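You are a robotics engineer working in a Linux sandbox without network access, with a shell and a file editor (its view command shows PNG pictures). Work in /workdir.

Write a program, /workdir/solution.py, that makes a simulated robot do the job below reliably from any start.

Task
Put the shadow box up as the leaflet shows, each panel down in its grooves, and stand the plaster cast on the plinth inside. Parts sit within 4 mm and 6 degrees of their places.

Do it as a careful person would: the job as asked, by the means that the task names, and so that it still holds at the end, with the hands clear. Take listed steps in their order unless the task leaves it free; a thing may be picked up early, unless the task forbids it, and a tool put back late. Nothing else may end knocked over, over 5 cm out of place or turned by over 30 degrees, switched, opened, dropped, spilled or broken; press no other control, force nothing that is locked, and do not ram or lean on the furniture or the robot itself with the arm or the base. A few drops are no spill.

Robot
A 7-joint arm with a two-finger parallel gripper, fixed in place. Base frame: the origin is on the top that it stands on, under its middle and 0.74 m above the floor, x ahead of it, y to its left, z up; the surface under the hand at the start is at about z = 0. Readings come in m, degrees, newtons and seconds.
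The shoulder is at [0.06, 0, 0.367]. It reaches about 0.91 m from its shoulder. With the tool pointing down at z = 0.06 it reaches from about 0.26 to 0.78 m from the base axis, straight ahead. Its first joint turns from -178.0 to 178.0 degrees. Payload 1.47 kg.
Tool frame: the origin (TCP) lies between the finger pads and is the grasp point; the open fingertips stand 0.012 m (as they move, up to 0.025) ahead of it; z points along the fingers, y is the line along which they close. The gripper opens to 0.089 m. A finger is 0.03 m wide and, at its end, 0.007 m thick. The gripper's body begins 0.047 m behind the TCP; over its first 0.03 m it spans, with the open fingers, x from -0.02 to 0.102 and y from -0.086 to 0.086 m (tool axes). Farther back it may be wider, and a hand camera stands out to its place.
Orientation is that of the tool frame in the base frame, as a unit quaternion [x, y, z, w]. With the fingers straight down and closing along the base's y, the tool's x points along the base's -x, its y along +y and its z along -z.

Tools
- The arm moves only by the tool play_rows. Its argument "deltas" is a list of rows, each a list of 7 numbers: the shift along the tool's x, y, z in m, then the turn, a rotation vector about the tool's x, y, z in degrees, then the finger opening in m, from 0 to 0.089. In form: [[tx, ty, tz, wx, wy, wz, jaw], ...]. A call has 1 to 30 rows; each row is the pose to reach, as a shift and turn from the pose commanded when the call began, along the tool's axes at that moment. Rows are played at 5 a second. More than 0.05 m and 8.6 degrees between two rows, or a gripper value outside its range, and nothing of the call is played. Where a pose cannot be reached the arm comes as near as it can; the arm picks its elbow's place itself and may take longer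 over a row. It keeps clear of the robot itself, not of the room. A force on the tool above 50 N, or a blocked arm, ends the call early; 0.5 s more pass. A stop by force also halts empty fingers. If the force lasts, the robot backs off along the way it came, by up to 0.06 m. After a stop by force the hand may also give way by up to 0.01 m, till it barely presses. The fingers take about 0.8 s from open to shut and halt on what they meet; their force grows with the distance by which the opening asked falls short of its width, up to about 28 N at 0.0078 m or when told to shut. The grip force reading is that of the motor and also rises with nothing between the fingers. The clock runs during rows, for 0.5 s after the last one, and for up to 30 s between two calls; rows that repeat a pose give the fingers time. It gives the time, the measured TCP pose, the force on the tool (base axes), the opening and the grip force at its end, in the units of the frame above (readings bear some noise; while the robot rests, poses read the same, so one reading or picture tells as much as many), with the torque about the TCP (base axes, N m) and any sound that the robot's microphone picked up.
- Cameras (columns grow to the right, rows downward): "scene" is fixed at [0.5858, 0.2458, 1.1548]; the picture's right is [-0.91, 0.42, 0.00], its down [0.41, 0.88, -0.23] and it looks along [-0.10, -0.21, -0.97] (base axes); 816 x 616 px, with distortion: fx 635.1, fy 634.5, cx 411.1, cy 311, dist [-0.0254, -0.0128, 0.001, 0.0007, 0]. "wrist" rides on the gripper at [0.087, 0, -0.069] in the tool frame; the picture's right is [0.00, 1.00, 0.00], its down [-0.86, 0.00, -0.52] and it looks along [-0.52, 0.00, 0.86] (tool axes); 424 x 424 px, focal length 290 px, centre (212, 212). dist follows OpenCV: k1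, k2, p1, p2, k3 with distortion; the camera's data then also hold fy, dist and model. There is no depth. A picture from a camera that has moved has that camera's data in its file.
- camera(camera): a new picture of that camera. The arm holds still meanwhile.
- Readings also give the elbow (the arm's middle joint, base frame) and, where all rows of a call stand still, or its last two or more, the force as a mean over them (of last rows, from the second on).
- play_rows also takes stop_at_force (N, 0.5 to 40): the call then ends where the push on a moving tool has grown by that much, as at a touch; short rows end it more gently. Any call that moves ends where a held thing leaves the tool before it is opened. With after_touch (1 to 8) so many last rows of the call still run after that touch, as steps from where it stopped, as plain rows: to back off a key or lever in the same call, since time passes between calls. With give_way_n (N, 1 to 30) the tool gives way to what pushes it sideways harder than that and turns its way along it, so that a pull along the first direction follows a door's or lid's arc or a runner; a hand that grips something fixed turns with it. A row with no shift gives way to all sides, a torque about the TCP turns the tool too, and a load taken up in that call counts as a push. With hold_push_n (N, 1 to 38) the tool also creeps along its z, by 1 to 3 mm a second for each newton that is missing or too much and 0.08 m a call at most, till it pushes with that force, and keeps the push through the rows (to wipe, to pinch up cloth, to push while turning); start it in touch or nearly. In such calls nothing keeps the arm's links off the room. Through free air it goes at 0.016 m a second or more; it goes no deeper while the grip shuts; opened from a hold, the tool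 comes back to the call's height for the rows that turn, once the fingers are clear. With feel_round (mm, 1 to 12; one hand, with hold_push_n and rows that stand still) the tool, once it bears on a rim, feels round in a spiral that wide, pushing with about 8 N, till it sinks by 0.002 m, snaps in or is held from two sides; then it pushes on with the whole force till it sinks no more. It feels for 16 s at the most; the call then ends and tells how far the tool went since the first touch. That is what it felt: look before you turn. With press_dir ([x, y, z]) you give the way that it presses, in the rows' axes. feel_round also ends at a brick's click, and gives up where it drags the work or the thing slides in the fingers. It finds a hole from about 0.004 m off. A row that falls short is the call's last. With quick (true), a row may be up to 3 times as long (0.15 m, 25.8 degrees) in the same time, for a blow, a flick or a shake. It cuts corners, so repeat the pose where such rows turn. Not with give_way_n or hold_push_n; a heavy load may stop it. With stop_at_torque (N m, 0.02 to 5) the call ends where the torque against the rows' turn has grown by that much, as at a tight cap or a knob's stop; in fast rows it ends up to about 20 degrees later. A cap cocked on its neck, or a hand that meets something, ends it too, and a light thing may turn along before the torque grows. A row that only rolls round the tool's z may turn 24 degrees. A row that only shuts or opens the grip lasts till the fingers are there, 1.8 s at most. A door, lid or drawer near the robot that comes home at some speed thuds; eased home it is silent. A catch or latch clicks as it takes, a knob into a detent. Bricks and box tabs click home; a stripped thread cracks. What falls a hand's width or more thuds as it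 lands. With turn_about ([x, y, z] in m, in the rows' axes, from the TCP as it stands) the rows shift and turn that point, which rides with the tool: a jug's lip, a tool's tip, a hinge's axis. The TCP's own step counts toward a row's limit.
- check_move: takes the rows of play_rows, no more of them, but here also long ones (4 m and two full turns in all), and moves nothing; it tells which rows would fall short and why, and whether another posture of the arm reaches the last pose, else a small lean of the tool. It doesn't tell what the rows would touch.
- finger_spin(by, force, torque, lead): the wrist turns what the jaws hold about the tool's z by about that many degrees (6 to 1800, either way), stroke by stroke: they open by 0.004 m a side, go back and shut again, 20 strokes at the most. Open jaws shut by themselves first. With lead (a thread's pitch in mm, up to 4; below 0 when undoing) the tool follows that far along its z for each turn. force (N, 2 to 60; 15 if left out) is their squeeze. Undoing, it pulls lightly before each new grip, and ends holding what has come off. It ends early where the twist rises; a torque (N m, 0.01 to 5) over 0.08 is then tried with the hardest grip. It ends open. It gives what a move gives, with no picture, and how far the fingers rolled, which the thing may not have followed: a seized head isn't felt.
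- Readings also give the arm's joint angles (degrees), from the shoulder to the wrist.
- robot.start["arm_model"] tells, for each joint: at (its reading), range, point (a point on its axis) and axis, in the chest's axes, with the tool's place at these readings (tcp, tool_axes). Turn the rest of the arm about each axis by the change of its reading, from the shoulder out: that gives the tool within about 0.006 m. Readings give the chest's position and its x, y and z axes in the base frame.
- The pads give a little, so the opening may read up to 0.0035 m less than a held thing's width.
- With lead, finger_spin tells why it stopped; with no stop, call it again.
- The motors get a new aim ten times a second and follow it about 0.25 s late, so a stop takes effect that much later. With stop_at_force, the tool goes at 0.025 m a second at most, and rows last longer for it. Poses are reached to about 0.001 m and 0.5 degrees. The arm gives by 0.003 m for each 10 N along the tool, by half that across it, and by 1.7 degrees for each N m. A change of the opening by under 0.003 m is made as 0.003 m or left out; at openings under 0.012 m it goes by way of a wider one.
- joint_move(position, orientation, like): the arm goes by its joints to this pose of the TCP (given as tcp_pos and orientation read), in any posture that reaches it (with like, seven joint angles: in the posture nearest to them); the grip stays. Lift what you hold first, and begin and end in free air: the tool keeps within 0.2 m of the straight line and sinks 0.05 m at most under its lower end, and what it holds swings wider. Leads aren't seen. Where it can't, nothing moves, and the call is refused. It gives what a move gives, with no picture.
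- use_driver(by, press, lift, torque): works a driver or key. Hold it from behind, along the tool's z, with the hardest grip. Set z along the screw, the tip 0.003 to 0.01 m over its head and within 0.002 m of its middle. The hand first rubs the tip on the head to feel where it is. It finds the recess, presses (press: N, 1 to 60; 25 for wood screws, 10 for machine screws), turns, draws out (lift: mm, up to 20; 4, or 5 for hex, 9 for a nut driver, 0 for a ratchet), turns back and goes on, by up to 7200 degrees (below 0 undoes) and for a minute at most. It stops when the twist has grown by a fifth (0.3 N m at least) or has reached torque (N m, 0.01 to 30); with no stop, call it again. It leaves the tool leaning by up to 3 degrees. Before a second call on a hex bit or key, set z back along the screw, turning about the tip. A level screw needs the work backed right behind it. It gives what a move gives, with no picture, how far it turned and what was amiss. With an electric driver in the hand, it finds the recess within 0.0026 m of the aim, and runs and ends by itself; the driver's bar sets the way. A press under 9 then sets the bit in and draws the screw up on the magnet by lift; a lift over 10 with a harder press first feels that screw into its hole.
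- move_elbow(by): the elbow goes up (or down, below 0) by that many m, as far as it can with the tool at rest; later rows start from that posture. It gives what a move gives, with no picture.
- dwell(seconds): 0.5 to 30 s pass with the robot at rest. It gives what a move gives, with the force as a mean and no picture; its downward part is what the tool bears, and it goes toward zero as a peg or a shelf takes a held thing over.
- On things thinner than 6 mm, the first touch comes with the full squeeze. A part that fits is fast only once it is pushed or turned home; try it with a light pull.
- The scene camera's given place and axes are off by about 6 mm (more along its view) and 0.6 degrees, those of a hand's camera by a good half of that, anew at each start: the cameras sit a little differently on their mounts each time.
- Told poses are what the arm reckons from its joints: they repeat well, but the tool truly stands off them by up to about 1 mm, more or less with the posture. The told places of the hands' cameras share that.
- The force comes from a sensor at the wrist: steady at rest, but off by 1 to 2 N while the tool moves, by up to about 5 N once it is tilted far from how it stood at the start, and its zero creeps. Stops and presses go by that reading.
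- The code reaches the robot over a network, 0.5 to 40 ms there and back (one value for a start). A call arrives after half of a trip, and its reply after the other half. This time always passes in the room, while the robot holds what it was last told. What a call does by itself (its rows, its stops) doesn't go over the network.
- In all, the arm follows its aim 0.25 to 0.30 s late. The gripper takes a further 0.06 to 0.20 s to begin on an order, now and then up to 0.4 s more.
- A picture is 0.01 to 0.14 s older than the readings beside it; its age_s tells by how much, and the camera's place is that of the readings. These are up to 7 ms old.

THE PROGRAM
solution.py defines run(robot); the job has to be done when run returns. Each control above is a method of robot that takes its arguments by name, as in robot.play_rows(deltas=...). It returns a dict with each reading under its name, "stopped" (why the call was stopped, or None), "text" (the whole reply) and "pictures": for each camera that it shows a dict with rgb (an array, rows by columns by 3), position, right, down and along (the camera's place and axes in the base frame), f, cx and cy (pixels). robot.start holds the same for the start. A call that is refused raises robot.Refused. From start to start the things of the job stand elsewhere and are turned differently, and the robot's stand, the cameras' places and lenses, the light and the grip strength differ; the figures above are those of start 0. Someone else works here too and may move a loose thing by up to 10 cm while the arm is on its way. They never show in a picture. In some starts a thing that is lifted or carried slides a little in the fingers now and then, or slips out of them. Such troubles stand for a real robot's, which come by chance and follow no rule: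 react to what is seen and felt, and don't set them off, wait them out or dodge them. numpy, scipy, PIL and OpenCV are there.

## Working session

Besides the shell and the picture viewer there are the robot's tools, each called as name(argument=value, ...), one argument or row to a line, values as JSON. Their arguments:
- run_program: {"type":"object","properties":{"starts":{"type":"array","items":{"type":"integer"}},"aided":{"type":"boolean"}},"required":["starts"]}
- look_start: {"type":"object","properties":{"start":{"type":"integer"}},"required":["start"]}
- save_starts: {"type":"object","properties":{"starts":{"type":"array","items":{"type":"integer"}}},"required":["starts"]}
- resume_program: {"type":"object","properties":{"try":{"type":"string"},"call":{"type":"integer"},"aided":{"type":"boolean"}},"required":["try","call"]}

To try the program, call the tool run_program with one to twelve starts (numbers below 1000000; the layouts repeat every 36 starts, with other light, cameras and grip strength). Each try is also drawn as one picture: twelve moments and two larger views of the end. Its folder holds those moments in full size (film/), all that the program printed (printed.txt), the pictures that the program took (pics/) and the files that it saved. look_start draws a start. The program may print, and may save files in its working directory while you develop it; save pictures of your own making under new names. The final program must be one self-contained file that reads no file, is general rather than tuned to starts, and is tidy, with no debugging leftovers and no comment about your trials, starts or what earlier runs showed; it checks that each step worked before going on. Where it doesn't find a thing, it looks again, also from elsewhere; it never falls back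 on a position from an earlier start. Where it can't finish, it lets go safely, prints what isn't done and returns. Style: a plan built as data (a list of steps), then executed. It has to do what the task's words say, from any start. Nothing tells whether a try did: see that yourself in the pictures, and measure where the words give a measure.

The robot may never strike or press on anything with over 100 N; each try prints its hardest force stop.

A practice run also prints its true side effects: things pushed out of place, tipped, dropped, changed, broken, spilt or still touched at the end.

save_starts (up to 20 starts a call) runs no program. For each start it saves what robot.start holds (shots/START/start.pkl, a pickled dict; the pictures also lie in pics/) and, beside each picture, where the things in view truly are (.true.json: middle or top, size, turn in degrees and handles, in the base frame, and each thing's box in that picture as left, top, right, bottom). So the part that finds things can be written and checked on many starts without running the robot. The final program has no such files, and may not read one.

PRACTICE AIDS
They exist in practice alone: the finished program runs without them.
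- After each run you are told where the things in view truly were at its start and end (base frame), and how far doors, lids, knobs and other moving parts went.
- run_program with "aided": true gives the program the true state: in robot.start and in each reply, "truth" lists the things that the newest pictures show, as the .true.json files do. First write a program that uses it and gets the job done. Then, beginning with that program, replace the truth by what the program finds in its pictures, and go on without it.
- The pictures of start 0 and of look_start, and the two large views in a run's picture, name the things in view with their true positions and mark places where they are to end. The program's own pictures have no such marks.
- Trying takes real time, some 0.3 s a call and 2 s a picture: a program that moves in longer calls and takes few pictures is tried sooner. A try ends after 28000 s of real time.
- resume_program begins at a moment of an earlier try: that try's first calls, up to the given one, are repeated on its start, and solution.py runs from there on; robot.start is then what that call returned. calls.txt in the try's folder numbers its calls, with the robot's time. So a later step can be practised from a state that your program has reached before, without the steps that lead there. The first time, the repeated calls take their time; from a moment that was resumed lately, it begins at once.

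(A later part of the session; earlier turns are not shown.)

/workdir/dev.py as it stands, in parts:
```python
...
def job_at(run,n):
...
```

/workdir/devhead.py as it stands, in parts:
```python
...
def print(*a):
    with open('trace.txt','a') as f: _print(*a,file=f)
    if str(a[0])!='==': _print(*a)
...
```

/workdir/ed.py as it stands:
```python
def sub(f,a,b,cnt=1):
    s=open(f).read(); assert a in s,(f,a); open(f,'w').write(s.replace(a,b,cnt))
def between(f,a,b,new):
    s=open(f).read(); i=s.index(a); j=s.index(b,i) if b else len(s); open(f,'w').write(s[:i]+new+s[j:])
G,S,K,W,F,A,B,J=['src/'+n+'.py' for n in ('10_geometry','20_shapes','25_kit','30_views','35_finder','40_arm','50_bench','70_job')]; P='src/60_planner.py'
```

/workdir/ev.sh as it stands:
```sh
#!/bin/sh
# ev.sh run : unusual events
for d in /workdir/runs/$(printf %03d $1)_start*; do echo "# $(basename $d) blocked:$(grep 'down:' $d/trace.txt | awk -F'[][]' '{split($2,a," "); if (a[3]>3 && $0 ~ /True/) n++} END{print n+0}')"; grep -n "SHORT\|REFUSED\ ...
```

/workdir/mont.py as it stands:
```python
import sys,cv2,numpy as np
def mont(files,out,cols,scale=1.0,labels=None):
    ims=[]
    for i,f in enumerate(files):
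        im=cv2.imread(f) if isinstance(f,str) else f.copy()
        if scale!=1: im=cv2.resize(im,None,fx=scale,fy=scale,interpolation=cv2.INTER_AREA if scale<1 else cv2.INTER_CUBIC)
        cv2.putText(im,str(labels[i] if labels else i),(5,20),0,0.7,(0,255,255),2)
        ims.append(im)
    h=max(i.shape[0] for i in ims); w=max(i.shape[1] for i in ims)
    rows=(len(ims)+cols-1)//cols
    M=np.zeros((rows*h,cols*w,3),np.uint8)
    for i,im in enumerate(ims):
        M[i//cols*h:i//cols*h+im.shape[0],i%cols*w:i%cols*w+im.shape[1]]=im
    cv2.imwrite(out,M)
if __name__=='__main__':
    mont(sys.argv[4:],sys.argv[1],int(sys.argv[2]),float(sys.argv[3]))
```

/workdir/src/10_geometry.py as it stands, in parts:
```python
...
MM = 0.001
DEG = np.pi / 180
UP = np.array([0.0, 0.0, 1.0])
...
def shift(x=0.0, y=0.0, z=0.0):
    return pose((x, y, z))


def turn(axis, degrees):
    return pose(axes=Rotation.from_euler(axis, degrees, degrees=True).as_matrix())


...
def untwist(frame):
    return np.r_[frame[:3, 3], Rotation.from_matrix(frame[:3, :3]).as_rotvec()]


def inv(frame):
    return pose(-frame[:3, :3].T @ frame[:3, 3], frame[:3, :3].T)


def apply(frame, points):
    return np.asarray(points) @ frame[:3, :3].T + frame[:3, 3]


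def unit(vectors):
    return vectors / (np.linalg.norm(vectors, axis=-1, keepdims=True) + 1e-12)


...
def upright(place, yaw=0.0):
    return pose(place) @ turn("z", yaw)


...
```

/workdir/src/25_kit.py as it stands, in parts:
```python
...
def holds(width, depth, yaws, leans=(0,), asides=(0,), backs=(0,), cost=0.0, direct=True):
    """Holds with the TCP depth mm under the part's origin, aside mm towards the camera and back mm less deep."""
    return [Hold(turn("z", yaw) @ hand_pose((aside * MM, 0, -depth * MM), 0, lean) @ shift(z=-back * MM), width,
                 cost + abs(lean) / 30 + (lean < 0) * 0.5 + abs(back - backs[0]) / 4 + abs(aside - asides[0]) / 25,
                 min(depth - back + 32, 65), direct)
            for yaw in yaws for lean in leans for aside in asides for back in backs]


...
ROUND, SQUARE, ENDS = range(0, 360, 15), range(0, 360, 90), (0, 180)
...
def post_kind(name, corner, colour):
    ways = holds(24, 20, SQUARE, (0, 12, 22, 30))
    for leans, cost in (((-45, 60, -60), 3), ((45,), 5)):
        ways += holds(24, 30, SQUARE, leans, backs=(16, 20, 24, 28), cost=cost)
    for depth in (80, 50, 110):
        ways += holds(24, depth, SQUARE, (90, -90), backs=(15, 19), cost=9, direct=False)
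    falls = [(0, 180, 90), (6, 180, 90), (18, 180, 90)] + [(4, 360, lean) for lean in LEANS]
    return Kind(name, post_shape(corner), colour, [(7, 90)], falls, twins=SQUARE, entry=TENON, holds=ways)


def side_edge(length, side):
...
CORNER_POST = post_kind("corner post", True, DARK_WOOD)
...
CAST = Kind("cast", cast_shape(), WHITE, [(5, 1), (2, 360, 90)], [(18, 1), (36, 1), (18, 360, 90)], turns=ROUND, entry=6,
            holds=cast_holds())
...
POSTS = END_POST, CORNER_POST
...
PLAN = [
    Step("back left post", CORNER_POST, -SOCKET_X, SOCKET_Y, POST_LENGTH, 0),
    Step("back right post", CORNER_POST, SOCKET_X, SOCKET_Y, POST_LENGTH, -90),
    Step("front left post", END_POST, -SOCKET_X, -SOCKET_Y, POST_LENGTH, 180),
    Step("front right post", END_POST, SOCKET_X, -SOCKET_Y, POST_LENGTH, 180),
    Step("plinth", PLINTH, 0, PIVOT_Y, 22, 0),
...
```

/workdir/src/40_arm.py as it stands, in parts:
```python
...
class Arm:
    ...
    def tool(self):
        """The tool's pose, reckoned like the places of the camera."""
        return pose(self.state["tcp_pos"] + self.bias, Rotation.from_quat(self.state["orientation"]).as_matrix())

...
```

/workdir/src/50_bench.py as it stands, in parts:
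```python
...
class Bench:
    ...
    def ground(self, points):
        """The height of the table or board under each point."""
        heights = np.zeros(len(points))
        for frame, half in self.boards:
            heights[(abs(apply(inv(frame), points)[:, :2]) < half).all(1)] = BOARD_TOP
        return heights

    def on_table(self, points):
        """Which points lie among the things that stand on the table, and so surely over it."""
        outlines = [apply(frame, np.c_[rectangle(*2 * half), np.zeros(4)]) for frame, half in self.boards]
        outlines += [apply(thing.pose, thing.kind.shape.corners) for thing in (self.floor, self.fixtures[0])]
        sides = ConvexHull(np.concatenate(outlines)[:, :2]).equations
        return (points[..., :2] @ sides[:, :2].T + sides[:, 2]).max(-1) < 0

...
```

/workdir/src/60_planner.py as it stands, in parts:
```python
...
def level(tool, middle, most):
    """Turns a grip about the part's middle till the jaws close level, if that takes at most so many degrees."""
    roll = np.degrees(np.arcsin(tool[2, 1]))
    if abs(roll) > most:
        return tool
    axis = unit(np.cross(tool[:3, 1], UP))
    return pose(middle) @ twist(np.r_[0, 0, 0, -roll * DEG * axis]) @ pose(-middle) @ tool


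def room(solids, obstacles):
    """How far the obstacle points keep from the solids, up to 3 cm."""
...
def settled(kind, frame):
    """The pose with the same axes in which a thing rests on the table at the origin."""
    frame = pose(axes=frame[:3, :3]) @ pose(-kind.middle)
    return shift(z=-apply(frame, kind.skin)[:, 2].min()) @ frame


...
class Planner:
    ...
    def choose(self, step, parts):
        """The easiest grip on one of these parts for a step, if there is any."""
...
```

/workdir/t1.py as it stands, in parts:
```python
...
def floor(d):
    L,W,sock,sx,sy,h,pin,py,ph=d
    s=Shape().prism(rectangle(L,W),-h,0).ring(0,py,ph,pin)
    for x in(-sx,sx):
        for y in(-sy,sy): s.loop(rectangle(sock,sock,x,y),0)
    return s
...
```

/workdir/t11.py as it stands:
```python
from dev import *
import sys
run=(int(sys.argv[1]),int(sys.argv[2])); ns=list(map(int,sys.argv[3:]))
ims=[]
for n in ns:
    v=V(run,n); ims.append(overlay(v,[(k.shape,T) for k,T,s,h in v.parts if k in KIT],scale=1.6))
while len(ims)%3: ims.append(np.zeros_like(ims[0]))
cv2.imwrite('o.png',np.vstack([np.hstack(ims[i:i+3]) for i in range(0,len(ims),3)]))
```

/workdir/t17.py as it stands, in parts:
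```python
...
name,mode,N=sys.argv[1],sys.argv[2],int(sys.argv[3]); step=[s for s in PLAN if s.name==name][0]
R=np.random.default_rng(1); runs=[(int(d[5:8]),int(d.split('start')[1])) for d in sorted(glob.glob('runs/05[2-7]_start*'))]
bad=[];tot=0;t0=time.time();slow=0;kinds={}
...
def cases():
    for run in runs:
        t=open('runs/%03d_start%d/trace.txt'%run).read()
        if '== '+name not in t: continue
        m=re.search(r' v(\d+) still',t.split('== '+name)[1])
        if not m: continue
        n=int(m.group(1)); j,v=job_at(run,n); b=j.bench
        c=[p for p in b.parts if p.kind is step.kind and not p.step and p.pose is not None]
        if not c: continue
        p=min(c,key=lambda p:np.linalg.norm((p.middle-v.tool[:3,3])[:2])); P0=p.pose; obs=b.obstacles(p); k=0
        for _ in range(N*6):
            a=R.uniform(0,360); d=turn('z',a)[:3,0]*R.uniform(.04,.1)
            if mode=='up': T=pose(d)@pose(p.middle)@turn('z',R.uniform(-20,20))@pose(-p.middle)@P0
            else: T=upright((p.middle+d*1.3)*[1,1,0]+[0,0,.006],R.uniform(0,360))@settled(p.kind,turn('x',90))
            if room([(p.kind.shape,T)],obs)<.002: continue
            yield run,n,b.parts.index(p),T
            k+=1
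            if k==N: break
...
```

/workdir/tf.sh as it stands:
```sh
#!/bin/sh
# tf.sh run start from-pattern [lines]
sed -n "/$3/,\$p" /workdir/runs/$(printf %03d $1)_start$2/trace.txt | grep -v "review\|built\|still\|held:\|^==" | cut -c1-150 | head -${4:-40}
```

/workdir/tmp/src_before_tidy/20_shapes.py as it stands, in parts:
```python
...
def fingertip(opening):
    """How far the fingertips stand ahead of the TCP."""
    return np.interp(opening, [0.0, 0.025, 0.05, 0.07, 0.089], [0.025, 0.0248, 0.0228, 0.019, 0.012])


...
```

run_program(
  starts=[375,376,377,378,379,380],
)

```text
start 375: the program ran to its end; ended at 547 s after 330 calls; force stops 0; side effects: none; picture: runs/060_start375/film.png
truly, at the start (base frame, m): stage floor middle [0.315, -0.252, 0.014], turned -170.0 degrees; corner post middle [0.477, -0.635, 0.099], turned 91.0 degrees; corner post middle [0.347, -0.636, 0.099], turned 91.0 degrees; end post middle [0.412, -0.636, 0.099], turned 91.0 degrees; end post middle [0.282, -0.637, 0.099], turned 91.0 degrees; back panel middle [0.317, 0.163, 0.083], turned -176.0 degrees; side panel middle [0.324, 0.073, 0.083], turned -176.0 degrees; side panel middle [0.331, -0.016, 0.083], turned -176.0 degrees; tie rail middle [0.19, -0.584, 0.009], turned 96.0 degrees; tie rail middle [0.336, -0.525, 0.011], turned -170.0 degrees; roof shade middle [0.355, -0.442, 0.017], turned -179.0 degrees; turning plinth middle [0.497, 0.025, 0.017], turned -32.0 degrees; plaster cast middle [0.503, 0.195, 0.052], turned -46.0 degrees; parts board middle [0.364, 0.079, 0.014], turned 94.0 degrees
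truly, at the end (base frame, m): stage floor middle [0.315, -0.252, 0.014], turned -170.0 degrees; corner post middle [0.22, -0.343, 0.096], turned 99.0 degrees; corner post middle [0.437, -0.303, 0.096], turned -170.0 degrees; end post middle [0.194, -0.201, 0.096], turned 11.0 degrees; end post middle [0.41, -0.161, 0.096], turned 10.0 degrees; back panel middle [0.329, -0.323, 0.093], turned 10.0 degrees; side panel middle [0.424, -0.232, 0.093], turned 100.0 degrees; side panel middle [0.207, -0.272, 0.093], turned 101.0 degrees; tie rail middle [0.207, -0.271, 0.173], turned 100.0 degrees; tie rail middle [0.424, -0.232, 0.173], turned 100.0 degrees; roof shade middle [0.325, -0.308, 0.181], turned -170.0 degrees; turning plinth middle [0.313, -0.241, 0.029], turned 86.0 degrees; plaster cast middle [0.312, -0.241, 0.08], turned 160.0 degrees; leaflet middle [-0.003, -0.391, 0.133], turned 91.0 degrees; parts board middle [0.356, -0.532, 0.011], turned 91.0 degrees

start 376: the program ran to its end; ended at 570 s after 357 calls; force stops 0; side effects: none; picture: runs/060_start376/film.png
truly, at the start (base frame, m): stage floor middle [0.357, -0.14, 0.014], turned 1.0 degrees; corner post middle [0.5, -0.54, 0.099], turned 99.0 degrees; corner post middle [0.371, -0.561, 0.099], turned 99.0 degrees; end post middle [0.435, -0.55, 0.099], turned 99.0 degrees; end post middle [0.307, -0.572, 0.099], turned 99.0 degrees; back panel middle [0.318, 0.239, 0.083], turned -176.0 degrees; side panel middle [0.323, 0.149, 0.083], turned -176.0 degrees; side panel middle [0.329, 0.06, 0.083], turned -176.0 degrees; tie rail middle [0.391, -0.495, 0.011], turned -171.0 degrees; tie rail middle [0.386, -0.426, 0.011], turned -176.0 degrees; roof shade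 middle [0.35, -0.368, 0.017], turned -171.0 degrees; turning plinth middle [0.495, 0.271, 0.017], turned 27.0 degrees; plaster cast middle [0.444, 0.139, 0.052], turned 93.0 degrees; leaflet middle [-0.029, -0.384, 0.133], turned 84.0 degrees; parts board middle [0.364, -0.457, 0.011], turned 99.0 degrees
truly, at the end (base frame, m): stage floor middle [0.357, -0.14, 0.014], turned 1.0 degrees; corner post middle [0.466, -0.065, 0.096], turned -89.0 degrees; corner post middle [0.246, -0.071, 0.096], turned 3.0 degrees; end post middle [0.25, -0.215, 0.096], turned -179.0 degrees; end post middle [0.47, -0.21, 0.096], turned -179.0 degrees; side panel middle [0.248, -0.143, 0.093], turned 91.0 degrees; side panel middle [0.468, -0.138, 0.093], turned -89.0 degrees; tie rail middle [0.248, -0.142, 0.173], turned -89.0 degrees; tie rail middle [0.468, -0.137, 0.173], turned -89.0 degrees; roof shade middle [0.357, -0.084, 0.181], turned 1.0 degrees; turning plinth middle [0.358, -0.152, 0.029], turned 147.0 degrees; plaster cast middle [0.359, -0.152, 0.08], turned -177.0 degrees; parts board middle [0.363, 0.154, 0.014], turned 94.0 degrees

start 377: the program ran to its end; ended at 494 s after 295 calls; force stops 0; side effects: none; picture: runs/060_start377/film.png
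truly, at the start (base frame, m): stage floor middle [0.416, 0.06, 0.014], turned 40.0 degrees; corner post middle [0.79, -0.121, 0.099], turned 135.0 degrees; corner post middle [0.698, -0.213, 0.099], turned 135.0 degrees; end post middle [0.744, -0.167, 0.099], turned 135.0 degrees; end post middle [0.652, -0.259, 0.099], turned 135.0 degrees; back panel middle [0.138, 0.348, 0.083], turned -140.0 degrees; side panel middle [0.196, 0.279, 0.083], turned -140.0 degrees; side panel middle [0.254, 0.21, 0.083], turned -140.0 degrees; tie rail middle [0.731, -0.123, 0.011], turned 44.0 degrees; tie rail middle [0.572, -0.296, 0.011], turned -31.0 degrees; roof shade middle [0.568, -0.069, 0.017], turned -135.0 degrees; turning plinth middle [0.347, 0.364, 0.017], turned 48.0 degrees; plaster cast middle [0.139, 0.514, 0.023], turned 32.0 degrees; parts board middle [0.225, 0.306, 0.014], turned 130.0 degrees
truly, at the end (base frame, m): stage floor middle [0.416, 0.06, 0.014], turned 40.0 degrees; corner post middle [0.455, 0.186, 0.096], turned -50.0 degrees; corner post middle [0.285, 0.046, 0.096], turned 40.0 degrees; end post middle [0.547, 0.075, 0.096], turned -141.0 degrees; end post middle [0.377, -0.066, 0.096], turned -140.0 degrees; side panel middle [0.331, -0.011, 0.093], turned 130.0 degrees; side panel middle [0.5, 0.13, 0.093], turned -50.0 degrees; tie rail middle [0.501, 0.131, 0.173], turned 130.0 degrees; tie rail middle [0.332, -0.01, 0.173], turned -50.0 degrees; roof shade middle [0.38, 0.103, 0.181], turned 40.0 degrees; turning plinth middle [0.423, 0.051, 0.029], turned 27.0 degrees; plaster cast middle [0.423, 0.051, 0.08], turned 57.0 degrees; parts board middle [0.225, 0.306, 0.014], turned 130.0 degrees

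start 378: the program ran to its end; ended at 608 s after 384 calls; force stops 0; side effects: none; picture: runs/060_start378/film.png
truly, at the start (base frame, m): stage floor middle [0.423, 0.098, 0.014], turned 159.0 degrees; corner post middle [0.815, -0.123, 0.099], turned 133.0 degrees; corner post middle [0.72, -0.211, 0.099], turned 133.0 degrees; end post middle [0.767, -0.167, 0.099], turned 133.0 degrees; end post middle [0.672, -0.255, 0.099], turned 133.0 degrees; back panel middle [0.118, 0.365, 0.083], turned -140.0 degrees; side panel middle [0.176, 0.296, 0.083], turned -140.0 degrees; side panel middle [0.234, 0.227, 0.083], turned -140.0 degrees; tie rail middle [0.613, -0.288, 0.011], turned -41.0 degrees; tie rail middle [0.69, -0.127, 0.011], turned 10.0 degrees; roof shade middle [0.595, -0.062, 0.017], turned -137.0 degrees; turning plinth middle [0.291, 0.379, 0.017], turned 178.0 degrees; plaster cast middle [0.229, 0.463, 0.052], turned 110.0 degrees; parts board middle [0.205, 0.324, 0.014], turned 130.0 degrees
truly, at the end (base frame, m): stage floor middle [0.423, 0.098, 0.014], turned 159.0 degrees; corner post middle [0.294, 0.071, 0.096], turned 69.0 degrees; corner post middle [0.499, -0.009, 0.096], turned 158.0 degrees; end post middle [0.347, 0.206, 0.096], turned -22.0 degrees; end post middle [0.552, 0.125, 0.096], turned -21.0 degrees; back panel middle [0.398, 0.031, 0.093], turned 159.0 degrees; side panel middle [0.526, 0.059, 0.093], turned 69.0 degrees; side panel middle [0.32, 0.138, 0.093], turned -111.0 degrees; tie rail middle [0.321, 0.138, 0.173], turned 69.0 degrees; tie rail middle [0.526, 0.058, 0.173], turned -111.0 degrees; roof shade middle [0.404, 0.047, 0.181], turned 159.0 degrees; turning plinth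 middle [0.428, 0.11, 0.029], turned 68.0 degrees; plaster cast middle [0.428, 0.109, 0.08], turned -39.0 degrees; leaflet middle [0.383, -0.32, 0.133], turned 138.0 degrees; parts board middle [0.656, -0.128, 0.011], turned 133.0 degrees
front right post: the end post slipped out of the fingers
left tie rail: the tie rail slipped out of the fingers

start 379: the program ran to its end; ended at 520 s after 316 calls; force stops 0; side effects: none; picture: runs/060_start379/film.png
truly, at the start (base frame, m): stage floor middle [0.36, -0.109, 0.014], turned -3.0 degrees; corner post middle [0.496, -0.549, 0.099], turned 87.0 degrees; corner post middle [0.366, -0.542, 0.099], turned 87.0 degrees; end post middle [0.431, -0.546, 0.099], turned 87.0 degrees; end post middle [0.302, -0.539, 0.099], turned 87.0 degrees; back panel middle [0.325, 0.266, 0.083], turned 178.0 degrees; side panel middle [0.322, 0.176, 0.083], turned 178.0 degrees; side panel middle [0.319, 0.086, 0.083], turned 178.0 degrees; tie rail middle [0.362, -0.497, 0.011], turned -177.0 degrees; tie rail middle [0.367, -0.43, 0.011], turned -9.0 degrees; roof shade middle [0.386, -0.349, 0.017], turned 177.0 degrees; turning plinth middle [0.488, 0.298, 0.017], turned -73.0 degrees; plaster cast middle [0.453, 0.133, 0.052], turned 132.0 degrees; parts board middle [0.362, 0.177, 0.014], turned 88.0 degrees
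truly, at the end (base frame, m): stage floor middle [0.36, -0.109, 0.014], turned -3.0 degrees; corner post middle [0.474, -0.043, 0.096], turned -93.0 degrees; corner post middle [0.254, -0.03, 0.096], turned -3.0 degrees; end post middle [0.246, -0.175, 0.096], turned 177.0 degrees; end post middle [0.466, -0.187, 0.096], turned 177.0 degrees; back panel middle [0.364, -0.037, 0.093], turned -3.0 degrees; side panel middle [0.25, -0.103, 0.093], turned 87.0 degrees; side panel middle [0.469, -0.114, 0.093], turned -93.0 degrees; tie rail middle [0.469, -0.115, 0.173], turned -93.0 degrees; tie rail middle [0.25, -0.102, 0.173], turned 87.0 degrees; roof shade middle [0.363, -0.053, 0.181], turned -3.0 degrees; turning plinth middle [0.359, -0.121, 0.029], turned 162.0 degrees; plaster cast middle [0.358, -0.121, 0.08], turned -111.0 degrees; parts board middle [0.362, 0.177, 0.014], turned 88.0 degrees

start 380: the program ran to its end; ended at 486 s after 300 calls; force stops 0; side effects: none; picture: runs/060_start380/film.png
truly, at the start (base frame, m): stage floor middle [0.369, -0.201, 0.014], turned -176.0 degrees; corner post middle [0.484, -0.624, 0.099], turned 88.0 degrees; corner post middle [0.354, -0.62, 0.099], turned 88.0 degrees; end post middle [0.419, -0.622, 0.099], turned 88.0 degrees; end post middle [0.289, -0.618, 0.099], turned 88.0 degrees; back panel middle [0.315, 0.158, 0.083], turned 180.0 degrees; side panel middle [0.315, 0.068, 0.083], turned 180.0 degrees; side panel middle [0.315, -0.022, 0.083], turned 180.0 degrees; tie rail middle [0.372, -0.517, 0.011], turned 161.0 degrees; tie rail middle [0.2, -0.566, 0.01], turned 65.0 degrees; roof shade middle [0.369, -0.426, 0.017], turned 178.0 degrees; turning plinth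 middle [0.52, 0.019, 0.016], turned 53.0 degrees; plaster cast middle [0.478, 0.154, 0.052], turned 28.0 degrees; parts board middle [0.366, -0.516, 0.011], turned 88.0 degrees; parts board middle [0.355, 0.07, 0.014], turned 90.0 degrees; leaflet middle [0.008, -0.412, 0.133], turned 86.0 degrees
truly, at the end (base frame, m): stage floor middle [0.369, -0.201, 0.014], turned -176.0 degrees; corner post middle [0.264, -0.28, 0.096], turned 93.0 degrees; corner post middle [0.484, -0.267, 0.096], turned -176.0 degrees; end post middle [0.255, -0.136, 0.096], turned 3.0 degrees; end post middle [0.474, -0.122, 0.096], turned 3.0 degrees; side panel middle [0.478, -0.194, 0.093], turned 94.0 degrees; side panel middle [0.259, -0.209, 0.093], turned 93.0 degrees; tie rail middle [0.479, -0.195, 0.173], turned -86.0 degrees; tie rail middle [0.26, -0.208, 0.173], turned -87.0 degrees; roof shade middle [0.373, -0.258, 0.181], turned -176.0 degrees; turning plinth middle [0.369, -0.189, 0.029], turned 60.0 degrees; plaster cast middle [0.369, -0.19, 0.08], turned -135.0 degrees; parts board middle [0.366, -0.516, 0.011], turned 88.0 degrees; leaflet middle [0.008, -0.412, 0.133], turned 86.0 degrees
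```

```bash
cd /workdir; ./tf.sh 57 370 "== roof" 30; ./ev.sh 60
```

```text
  t477 v58 choose: 1.0171 [ 25. 0. 11. 180. 0. 0.] 0.0720 True
  t484 v59 pick: share 0.68 sup 240 [ 0.22 -1.11 1.27 0.43 -0.22 0.1 ]
  t486 v60 pick: share 0.62 sup 472 [ 0.08 0.08 -0.63 -2.49 0.64 0.11]
  t491 v61 grip: 0.0560 [-0.4, -0.1, 0.0]
  t493 v61 lift: 0.0560 0.9000
  t501 v62 ways: 45 [48, -67, -75, -67, -68, -77, -56, 48, 48, -54, -68, -71]
  t501 v62 slid: share 0.76 sup 135 [-0.58 -0.18 -0.37 0.11 0.47 -0.18] 48
  t508 v62 down: [ 0.24 -0.23  3.63] [-0.4, -0.1, 0.4] True
  t516 v62 press: 4.3713
roof shade: the roof shade sticks above its place
  t518 v62 choose: 0.0004 [ 25. 0. 11. 180. 0. 0.] 0.0720 True
  t519 v63 pick: share 0.76 sup 241 [ 1.09 -0.13 0.31 -0.04 2.49 0.11]
  t522 v64 pick: share 0.76 sup 458 [-0.02 -0.02 0.01 0.18 -0. 0.01]
  t527 v65 grip: 0.0560 [-0.4, -0.1, 0.1]
  t528 v65 lift: 0.0560 0.9000
  t530 v66 ways: 49 [47, -68, -67, -65, -65, -66, -70, 49, 48, -52, -70, -70]
  t530 v66 slid: share 0.77 sup 134 [-0.02 -0.17 -0.35 -0.26 0.11 -0.04] 49
  t537 v66 down: [ 1.4   0.41 -0.24] [-0.5, -0.4, 0.3] True
  t540 v67 pick: share 0.76 sup 230 [ 0.13 -0.12 -0.34 0. 0.06 0.03]
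# 060_start375 blocked:4
136:  t322 v41 SLID: True [-2.92 1.12 0.74 0.2 6.49 -0.16]
# 060_start376 blocked:9
# 060_start377 blocked:0
# 060_start378 blocked:2
84:  t191 v27 LOST: time_s: 191.0; tcp_pos: [0.6731, -0.0826, 0.2139]; orientation: [0.994
85:front right post: the end post slipped out of the fingers
227:  t497 v65 LOST: time_s: 497.3; tcp_pos: [0.6908, -0.1273, 0.0665]; orientation: [0.99
228:left tie rail: the tie rail slipped out of the fingers
# 060_start379 blocked:2
131:  t303 v40 SLID: True [ 0.64 -0.1 30.05 0.05 0.01 -0.09]
# 060_start380 blocked:1
```

run_program(
  starts=[381,382,383,384,385,386],
)

```text
start 381: the program ran to its end; ended at 496 s after 311 calls; force stops 0; side effects: none; picture: runs/061_start381/film.png
truly, at the start (base frame, m): stage floor middle [0.416, 0.112, 0.014], turned -54.0 degrees; corner post middle [0.797, -0.117, 0.099], turned 137.0 degrees; corner post middle [0.709, -0.213, 0.099], turned 137.0 degrees; end post middle [0.753, -0.165, 0.099], turned 137.0 degrees; end post middle [0.665, -0.261, 0.099], turned 137.0 degrees; back panel middle [0.098, 0.36, 0.083], turned -134.0 degrees; side panel middle [0.163, 0.297, 0.083], turned -134.0 degrees; side panel middle [0.227, 0.234, 0.083], turned -134.0 degrees; tie rail middle [0.731, -0.101, 0.011], turned -129.0 degrees; tie rail middle [0.606, -0.167, 0.011], turned -132.0 degrees; roof shade middle [0.573, -0.074, 0.017], turned -133.0 degrees; turning plinth middle [0.335, 0.366, 0.017], turned 115.0 degrees; plaster cast middle [0.223, 0.422, 0.052], turned 47.0 degrees; parts board middle [0.639, -0.135, 0.011], turned 137.0 degrees; leaflet middle [0.291, -0.318, 0.133], turned 133.0 degrees
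truly, at the end (base frame, m): stage floor middle [0.416, 0.112, 0.014], turned -54.0 degrees; corner post middle [0.539, 0.067, 0.096], turned -144.0 degrees; corner post middle [0.408, 0.244, 0.096], turned -53.0 degrees; end post middle [0.423, -0.019, 0.096], turned 126.0 degrees; end post middle [0.292, 0.158, 0.096], turned 126.0 degrees; back panel middle [0.474, 0.156, 0.093], turned 127.0 degrees; side panel middle [0.351, 0.201, 0.093], turned -143.0 degrees; tie rail middle [0.351, 0.201, 0.173], turned -143.0 degrees; tie rail middle [0.481, 0.024, 0.173], turned -143.0 degrees; roof shade middle [0.462, 0.146, 0.181], turned -53.0 degrees; turning plinth middle [0.407, 0.105, 0.029], turned 0.0 degrees; plaster cast middle [0.407, 0.105, 0.08], turned 24.0 degrees

start 382: the program ran to its end; ended at 494 s after 303 calls; force stops 0; side effects: none; picture: runs/061_start382/film.png
truly, at the start (base frame, m): stage floor middle [0.361, -0.119, 0.014], turned 173.0 degrees; corner post middle [0.454, -0.537, 0.099], turned 89.0 degrees; corner post middle [0.324, -0.534, 0.099], turned 89.0 degrees; end post middle [0.389, -0.536, 0.099], turned 89.0 degrees; end post middle [0.259, -0.533, 0.099], turned 89.0 degrees; back panel middle [0.315, 0.258, 0.083], turned 180.0 degrees; side panel middle [0.315, 0.168, 0.083], turned 180.0 degrees; side panel middle [0.315, 0.078, 0.083], turned 180.0 degrees; tie rail middle [0.356, -0.473, 0.011], turned 179.0 degrees; tie rail middle [0.265, -0.419, 0.011], turned 177.0 degrees; roof shade middle [0.338, -0.34, 0.017], turned 179.0 degrees; turning plinth middle [0.522, 0.139, 0.015], turned 36.0 degrees; plaster cast middle [0.504, 0.238, 0.052], turned -116.0 degrees; parts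 board middle [0.355, 0.17, 0.014], turned 90.0 degrees
truly, at the end (base frame, m): stage floor middle [0.361, -0.119, 0.014], turned 173.0 degrees; corner post middle [0.461, -0.203, 0.096], turned 173.0 degrees; corner post middle [0.243, -0.177, 0.096], turned 83.0 degrees; end post middle [0.478, -0.06, 0.096], turned -6.0 degrees; end post middle [0.26, -0.034, 0.096], turned -7.0 degrees; side panel middle [0.469, -0.132, 0.093], turned 83.0 degrees; side panel middle [0.251, -0.106, 0.093], turned 83.0 degrees; tie rail middle [0.252, -0.106, 0.173], turned 83.0 degrees; tie rail middle [0.47, -0.131, 0.173], turned -97.0 degrees; roof shade middle [0.355, -0.175, 0.181], turned 173.0 degrees; turning plinth middle [0.362, -0.107, 0.029], turned -105.0 degrees; plaster cast middle [0.362, -0.107, 0.08], turned 117.0 degrees; parts board middle [0.336, -0.43, 0.011], turned 89.0 degrees

start 383: the program ran to its end; ended at 486 s after 311 calls; force stops 0; side effects: none; picture: runs/061_start383/film.png
truly, at the start (base frame, m): stage floor middle [0.393, -0.247, 0.014], turned 9.0 degrees; corner post middle [0.475, -0.634, 0.099], turned 90.0 degrees; corner post middle [0.345, -0.634, 0.099], turned 90.0 degrees; end post middle [0.41, -0.634, 0.099], turned 90.0 degrees; end post middle [0.28, -0.634, 0.099], turned 90.0 degrees; back panel middle [0.315, 0.158, 0.083], turned 180.0 degrees; side panel middle [0.315, 0.068, 0.083], turned 180.0 degrees; side panel middle [0.315, -0.022, 0.083], turned 180.0 degrees; tie rail middle [0.365, -0.56, 0.011], turned -163.0 degrees; tie rail middle [0.185, -0.586, 0.01], turned 115.0 degrees; roof shade middle [0.355, -0.44, 0.017], turned 180.0 degrees; turning plinth middle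 [0.523, -0.045, 0.015], turned -58.0 degrees; plaster cast middle [0.468, 0.075, 0.052], turned 31.0 degrees
truly, at the end (base frame, m): stage floor middle [0.393, -0.247, 0.014], turned 9.0 degrees; corner post middle [0.49, -0.158, 0.096], turned -81.0 degrees; corner post middle [0.273, -0.194, 0.096], turned 9.0 degrees; end post middle [0.513, -0.3, 0.096], turned -171.0 degrees; end post middle [0.296, -0.336, 0.096], turned -171.0 degrees; back panel middle [0.382, -0.176, 0.093], turned -170.0 degrees; side panel middle [0.285, -0.266, 0.093], turned -80.0 degrees; side panel middle [0.501, -0.23, 0.093], turned -81.0 degrees; tie rail middle [0.285, -0.265, 0.173], turned -81.0 degrees; tie rail middle [0.502, -0.229, 0.173], turned 100.0 degrees; roof shade middle [0.385, -0.192, 0.181], turned 9.0 degrees; turning plinth middle [0.396, -0.259, 0.029], turned -106.0 degrees; plaster cast middle [0.396, -0.259, 0.08], turned 39.0 degrees; parts board middle [0.355, 0.07, 0.014], turned 90.0 degrees
right tie rail: the tie rail has been moved

start 384: the program ran to its end; ended at 589 s after 362 calls; force stops 0; side effects: none; picture: runs/061_start384/film.png
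truly, at the start (base frame, m): stage floor middle [0.279, -0.132, 0.014], turned 158.0 degrees; corner post middle [0.422, -0.566, 0.099], turned 93.0 degrees; corner post middle [0.292, -0.573, 0.099], turned 93.0 degrees; end post middle [0.357, -0.569, 0.099], turned 93.0 degrees; end post middle [0.227, -0.576, 0.099], turned 93.0 degrees; back panel middle [0.284, 0.248, 0.083], turned -177.0 degrees; side panel middle [0.289, 0.158, 0.083], turned -177.0 degrees; side panel middle [0.294, 0.068, 0.083], turned -177.0 degrees; tie rail middle [0.335, -0.519, 0.011], turned 0.0 degrees; tie rail middle [0.362, -0.438, 0.011], turned -1.0 degrees; roof shade middle [0.292, -0.378, 0.017], turned -177.0 degrees; turning plinth middle [0.427, 0.077, 0.017], turned 11.0 degrees; plaster cast middle [0.303, 0.122, 0.052], turned 6.0 degrees; parts board middle [0.329, 0.162, 0.014], turned 93.0 degrees
truly, at the end (base frame, m): stage floor middle [0.28, -0.132, 0.014], turned 158.0 degrees; corner post middle [0.355, -0.24, 0.096], turned 158.0 degrees; corner post middle [0.151, -0.157, 0.096], turned 69.0 degrees; end post middle [0.408, -0.106, 0.096], turned -22.0 degrees; end post middle [0.205, -0.024, 0.096], turned -22.0 degrees; side panel middle [0.178, -0.09, 0.093], turned 68.0 degrees; tie rail middle [0.382, -0.173, 0.173], turned -112.0 degrees; tie rail middle [0.178, -0.091, 0.173], turned -112.0 degrees; roof shade middle [0.259, -0.185, 0.181], turned 158.0 degrees; turning plinth middle [0.285, -0.121, 0.029], turned 63.0 degrees; plaster cast middle [0.285, -0.121, 0.08], turned 104.0 degrees; parts board middle [0.297, -0.468, 0.011], turned 93.0 degrees
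plinth: the plinth has been moved

start 385: the program ran to its end; ended at 364 s after 177 calls; force stops 0; side effects: none; picture: runs/061_start385/film.png
truly, at the start (base frame, m): stage floor middle [0.318, -0.227, 0.014], turned 91.0 degrees; corner post middle [0.447, -0.661, 0.099], turned 86.0 degrees; corner post middle [0.318, -0.65, 0.099], turned 86.0 degrees; end post middle [0.382, -0.656, 0.099], turned 86.0 degrees; end post middle [0.253, -0.645, 0.099], turned 86.0 degrees; back panel middle [0.315, 0.158, 0.083], turned 180.0 degrees; side panel middle [0.315, 0.068, 0.083], turned 180.0 degrees; side panel middle [0.315, -0.022, 0.083], turned 180.0 degrees; tie rail middle [0.496, -0.424, 0.011], turned 87.0 degrees; tie rail middle [0.414, -0.545, 0.011], turned 167.0 degrees; roof shade middle [0.343, -0.458, 0.017], turned 176.0 degrees; turning plinth middle [0.478, -0.019, 0.017], turned 112.0 degrees; plaster cast middle [0.508, 0.076, 0.052], turned 104.0 degrees; leaflet middle [0.021, -0.435, 0.133], turned 87.0 degrees; parts board middle [0.336, -0.548, 0.011], turned 86.0 degrees
truly, at the end (base frame, m): stage floor middle [0.318, -0.227, 0.014], turned 91.0 degrees; corner post middle [0.27, -0.075, 0.012], turned -108.0 degrees; corner post middle [0.248, -0.339, 0.096], turned 91.0 degrees; end post middle [0.382, -0.655, 0.099], turned 88.0 degrees; end post middle [0.253, -0.645, 0.099], turned 86.0 degrees; back panel middle [0.315, 0.158, 0.083], turned 180.0 degrees; side panel middle [0.315, 0.068, 0.083], turned 180.0 degrees; side panel middle [0.315, -0.022, 0.083], turned 180.0 degrees; tie rail middle [0.496, -0.424, 0.011], turned 87.0 degrees; tie rail middle [0.414, -0.545, 0.011],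 turned 167.0 degrees; roof shade middle [0.343, -0.458, 0.017], turned 176.0 degrees; turning plinth middle [0.478, -0.019, 0.017], turned 112.0 degrees; plaster cast middle [0.508, 0.076, 0.052], turned 104.0 degrees
back right post: the corner post slipped out of the fingers
back right post: there is no way to take the corner post
back right post: there is no way to take the corner post
back right post: there is no way to take the corner post
back right post: there is no way to take the corner post
back right post: there is no way to take the corner post
back right post: there is no way to take the corner post
back right post: there is no way to take the corner post
stopped: the back right post couldn't be fitted
not done: back right post
not done: front left post
not done: front right post
not done: plinth
not done: plaster cast
not done: back panel
not done: red panel
not done: white panel
not done: left tie rail
not done: right tie rail
not done: roof shade

start 386: the program ran to its end; ended at 505 s after 310 calls; force stops 0; side effects: none; picture: runs/061_start386/film.png
truly, at the start (base frame, m): stage floor middle [0.352, -0.241, 0.014], turned 94.0 degrees; corner post middle [0.476, -0.65, 0.099], turned 85.0 degrees; corner post middle [0.346, -0.639, 0.099], turned 85.0 degrees; end post middle [0.411, -0.644, 0.099], turned 85.0 degrees; end post middle [0.281, -0.633, 0.099], turned 85.0 degrees; back panel middle [0.326, 0.155, 0.083], turned -177.0 degrees; side panel middle [0.331, 0.065, 0.083], turned -177.0 degrees; side panel middle [0.336, -0.025, 0.083], turned -177.0 degrees; tie rail middle [0.249, -0.565, 0.011], turned -16.0 degrees; tie rail middle [0.341, -0.513, 0.011], turned -4.0 degrees; roof shade middle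 [0.373, -0.446, 0.017], turned 175.0 degrees; turning plinth middle [0.464, 0.022, 0.017], turned 5.0 degrees; plaster cast middle [0.304, 0.276, 0.023], turned -174.0 degrees; parts board middle [0.371, 0.069, 0.014], turned 93.0 degrees
truly, at the end (base frame, m): stage floor middle [0.352, -0.241, 0.014], turned 94.0 degrees; corner post middle [0.272, -0.137, 0.096], turned 5.0 degrees; corner post middle [0.29, -0.356, 0.096], turned 94.0 degrees; end post middle [0.416, -0.126, 0.096], turned -86.0 degrees; end post middle [0.433, -0.345, 0.096], turned -85.0 degrees; side panel middle [0.361, -0.351, 0.093], turned 5.0 degrees; side panel middle [0.345, -0.131, 0.093], turned 4.0 degrees; tie rail middle [0.344, -0.131, 0.173], turned 4.0 degrees; tie rail middle [0.361, -0.351, 0.173], turned 4.0 degrees; roof shade middle [0.296, -0.246, 0.181], turned 94.0 degrees; turning plinth middle [0.364, -0.24, 0.029], turned -155.0 degrees; plaster cast middle [0.365, -0.24, 0.08], turned -70.0 degrees; leaflet middle [0.002, -0.404, 0.133], turned 94.0 degrees; parts board middle [0.365, -0.536, 0.011], turned 85.0 degrees
```

```bash
cd /workdir; export OMP_NUM_THREADS=1 OPENBLAS_NUM_THREADS=1; ./tf.sh 61 385 "== back right" 22; python t11.py 61 385 21 22 23
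```

```text
  t103 v16 choose: 5.0255 [ 0. 0. -20. -0. -150. -0.] 0.0400 True
  t108 v17 pick: share 0.78 sup 55 [-1.04 -0.05 -1.77 0.64 -0.87 -0.6 ]
  t111 v18 pick: share 0.77 sup 112 [ 0.05 -0.11 -2.58 -0.4 0.53 0.1 ]
  t116 v18 grip: 0.0239 [0.1, 0.2, 0.5]
  t118 v18 lift: 0.0239 0.2000
  t124 v18 LOST: time_s: 124.3; tcp_pos: [0.2431, -0.1177, 0.2007]; orientation: [-0.01, 0.966, -0.001, -0.259]; force: [-1.0, 0.8, -0.6]; wrist_torqu
back right post: the corner post slipped out of the fingers
  t135 v21 find: corner post 1.5831 [338.77 -44.66 16.17 68.79 72.99 72.86]
  t135 v21    fit: share 0.85 sup 298 [ 341.2 -43.79 19.97 -124.68 -6.26 -124.69]
  t135 v21 choose: inf None None None
  t142 v22 pick: share 0.85 sup 412 [ 0.9 0.37 -0.03 -0.14 0.45 -0.12]
  t142 v22 choose: inf None None None
  t142 v22 drag: [ 262.22 -58.46 56.8 -140.78 37.72 -11.89] [-12.5  -21.65   0.  ]
  t153 v23 pick: share 0.80 sup 740 [-3.21 -0.7 -1. 0.1 -0.37 0.74]
  t170 v26 find: corner post 1.5977 [328.72 -65.13 23.2 71.26 62.95 82.04]
  t170 v26    fit: share 0.84 sup 264 [ 331.24 -63.55 19.61 -117.1 8.55 -119.51]
  t170 v26 choose: inf None None None
  t178 v27 pick: share 0.82 sup 389 [ 0.54 0.21 -0.02 -0.01 0.2 -0.55]
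  t178 v27 choose: inf None None None
  t178 v27 drag: [ 258.02 -84.7 57.96 76.65 -132.76 -37.03] [23.49 -8.55  0.  ]
  t188 v28 pick: share 0.79 sup 702 [-3.13 -0.04 -0.27 -0. -0.72 1.07]
  t206 v31 find: corner post 1.8738 [344.04 -76.57 16.89 69.04 67.59 70.4 ]
```

View /workdir/runs/061_start385/film.png

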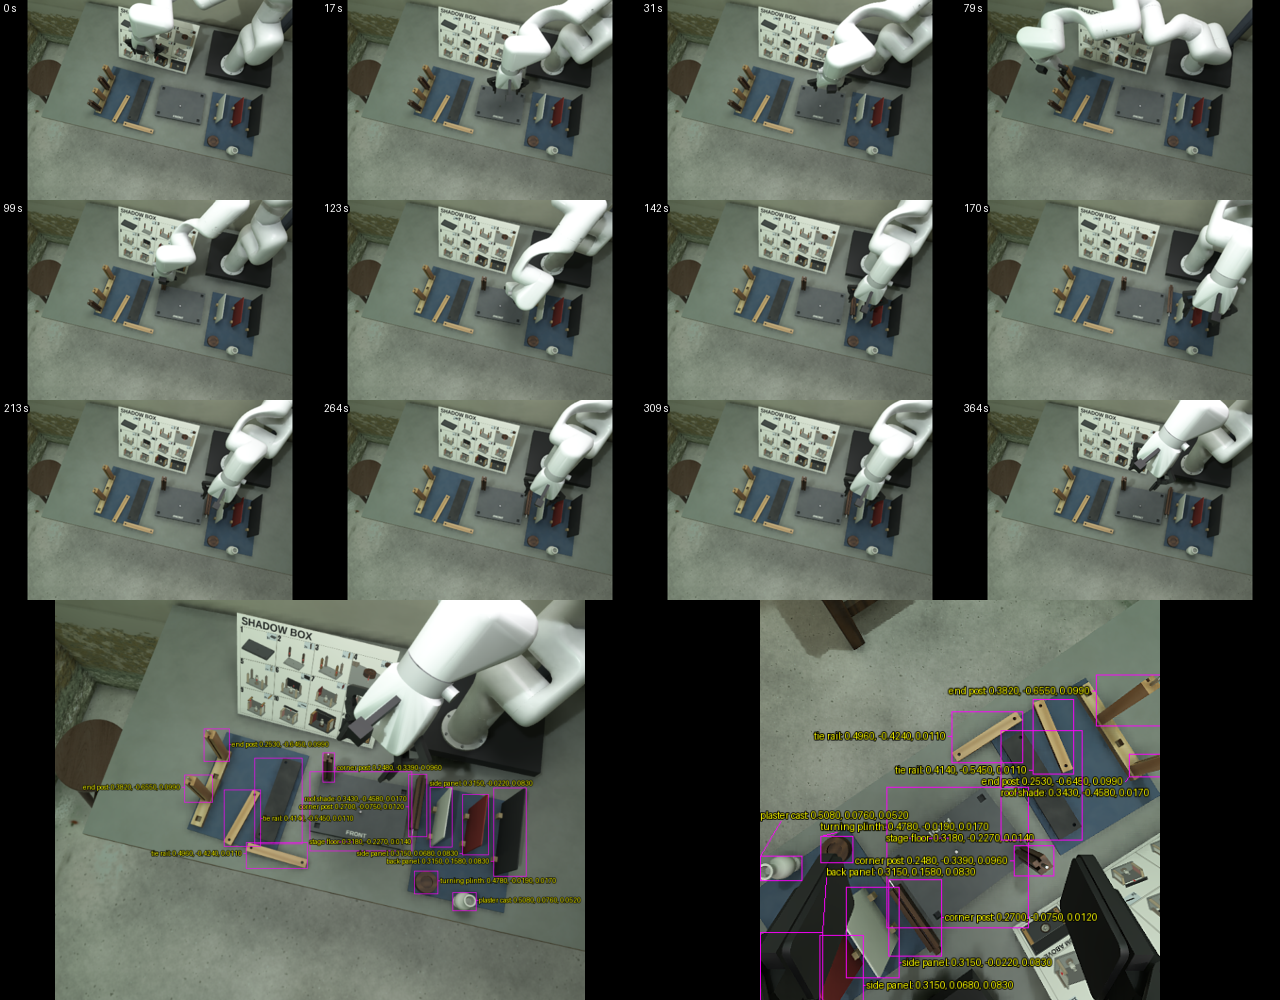

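```bash
cd /workdir; export OMP_NUM_THREADS=1 OPENBLAS_NUM_THREADS=1; cat > tmp/e.py <<'EOF'
import sys; sys.path.insert(0,'.')
from ed import *
sub('t17.py',"            else: T=upright(","""            elif mode=='fall':
                goal=apply(b.floor.pose,step.place[:3,3]); s=min(1,R.uniform(0,1.6)); c=(p.middle*(1-s)+goal*s+turn('z',a)[:3,0]*R.uniform(0,.15))*[1,1,0]
                flat=turn('x',90) if p.kind in (*POSTS,CAST) else np.eye(4)
                T=upright(c,R.uniform(0,360))@settled(p.kind,flat); sk=apply(T,p.kind.skin)
                onfloor=(abs(apply(inv(b.floor.pose),c)[:2])<[.128,.09]).all()
                T=shift(z=.018 if onfloor else b.ground(sk).max())@T
                if room([(p.kind.shape,shift(z=.0025)@T)],obs)<.001 or not b.on_table(c) : continue
                yield run,n,b.parts.index(p),T
                k+=1
                if k==N: break
                continue
            else: T=upright(""")
sub('t17.py',"05[2-7]_start","05[3-7]_start")
EOF
python tmp/e.py; timeout 575 sh -c 'python t17.py "back right post" fall 5; python t17.py "front right post" fall 5'
```

```text
back right post fall 7 of 140 {(8, True): 20, (7, True): 36, (6, True): 16, 'NONE': 3, 'drag': 4, (12, False): 18, (5, True): 16, (13, False): 14, (14, False): 13} 97s slowest 4.1
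front right post fall 5 of 133 {(6, True): 13, (13, False): 24, (8, True): 11, (12, False): 40, (5, True): 19, (7, True): 17, 'drag': 4, (14, False): 4, 'NONE': 1} 95s slowest 5.1<string>:1370: RuntimeWarning: invalid value encountered in arcsin
<string>:1370: RuntimeWarning: invalid value encountered in arcsin
```

```bash
cd /workdir; export OMP_NUM_THREADS=1 OPENBLAS_NUM_THREADS=1; cat > tmp/e.py <<'EOF'
import sys; sys.path.insert(0,'.')
from ed import *
sub(P,'np.arcsin(tool[2, 1])','np.arcsin(np.clip(tool[2, 1], -1, 1))')
sub(K,'''    for depth in (80, 50, 110):
        ways += holds(24, depth, SQUARE, (90, -90), backs=(15, 19), cost=9, direct=False)
''','''    for depth in (80, 50, 110):
        ways += holds(24, depth, SQUARE, (90, -90), backs=(15, 19), cost=9, direct=False)
    for depth, lean in itertools.product((80, 50, 110, 15, 138), (90, 70, 110, 50, 130)):
        back = fingertip(24 * MM) / MM - (9 - 16 * abs(np.cos(lean * DEG))) / np.sin(lean * DEG)
        ways += holds(24, depth, SQUARE, (lean, -lean), backs=(back,), cost=12 - lean / 30 + abs(lean - 90) / 20 + 3, direct=False)
''')
EOF
python tmp/e.py; cat >> t17.py <<'EOF'
EOF
timeout 575 sh -c 'python t17.py "back right post" fall 5 x; python t17.py "front right post" fall 5 x'; python - <<'EOF'
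from dev import *
for n in (21,22,27,32):
    j,v=job_at((61,385),n); b=j.bench
    across=unit(np.cross(UP,b.boards[0][0][:3,3]-b.boards[1][0][:3,3])); j.arm.kinematics.rear=-np.sign(across@b.floor.middle)*across[None]
    p=[p for p in b.parts if p.kind is CORNER_POST and not p.step][0]
    if p.pose is None: continue
    g=j.planner.choose(PLAN[1],[p]); print(n,p.middle*1000, g and (g.hold.cost,untwist(g.hold.on_part)/U,g.opening))
EOF
```

```text
(53, 349) [228. -12.  18.] gap 4 NONE
(53, 349) [221.  -1.  18.] gap 2 drag
(55, 355) [284. -80.  18.] gap 2 NONE
(56, 364) [ 379. -124.   12.] gap 8 drag
back right post fall 4 of 7 {'NONE': 2, 'drag': 2, (18, False): 1, (17, False): 1, (16, False): 1} 28s slowest 2.0
(53, 354) [279. -54.  12.] gap 11 drag
front right post fall 1 of 5 {(17, False): 2, 'drag': 1, (16, False): 2} 12s slowest 3.6
22 [266.53 -50.83  19.99] None
27 [256.51 -69.47  17.41] None
32 [268.72 -74.87  13.62] None
```

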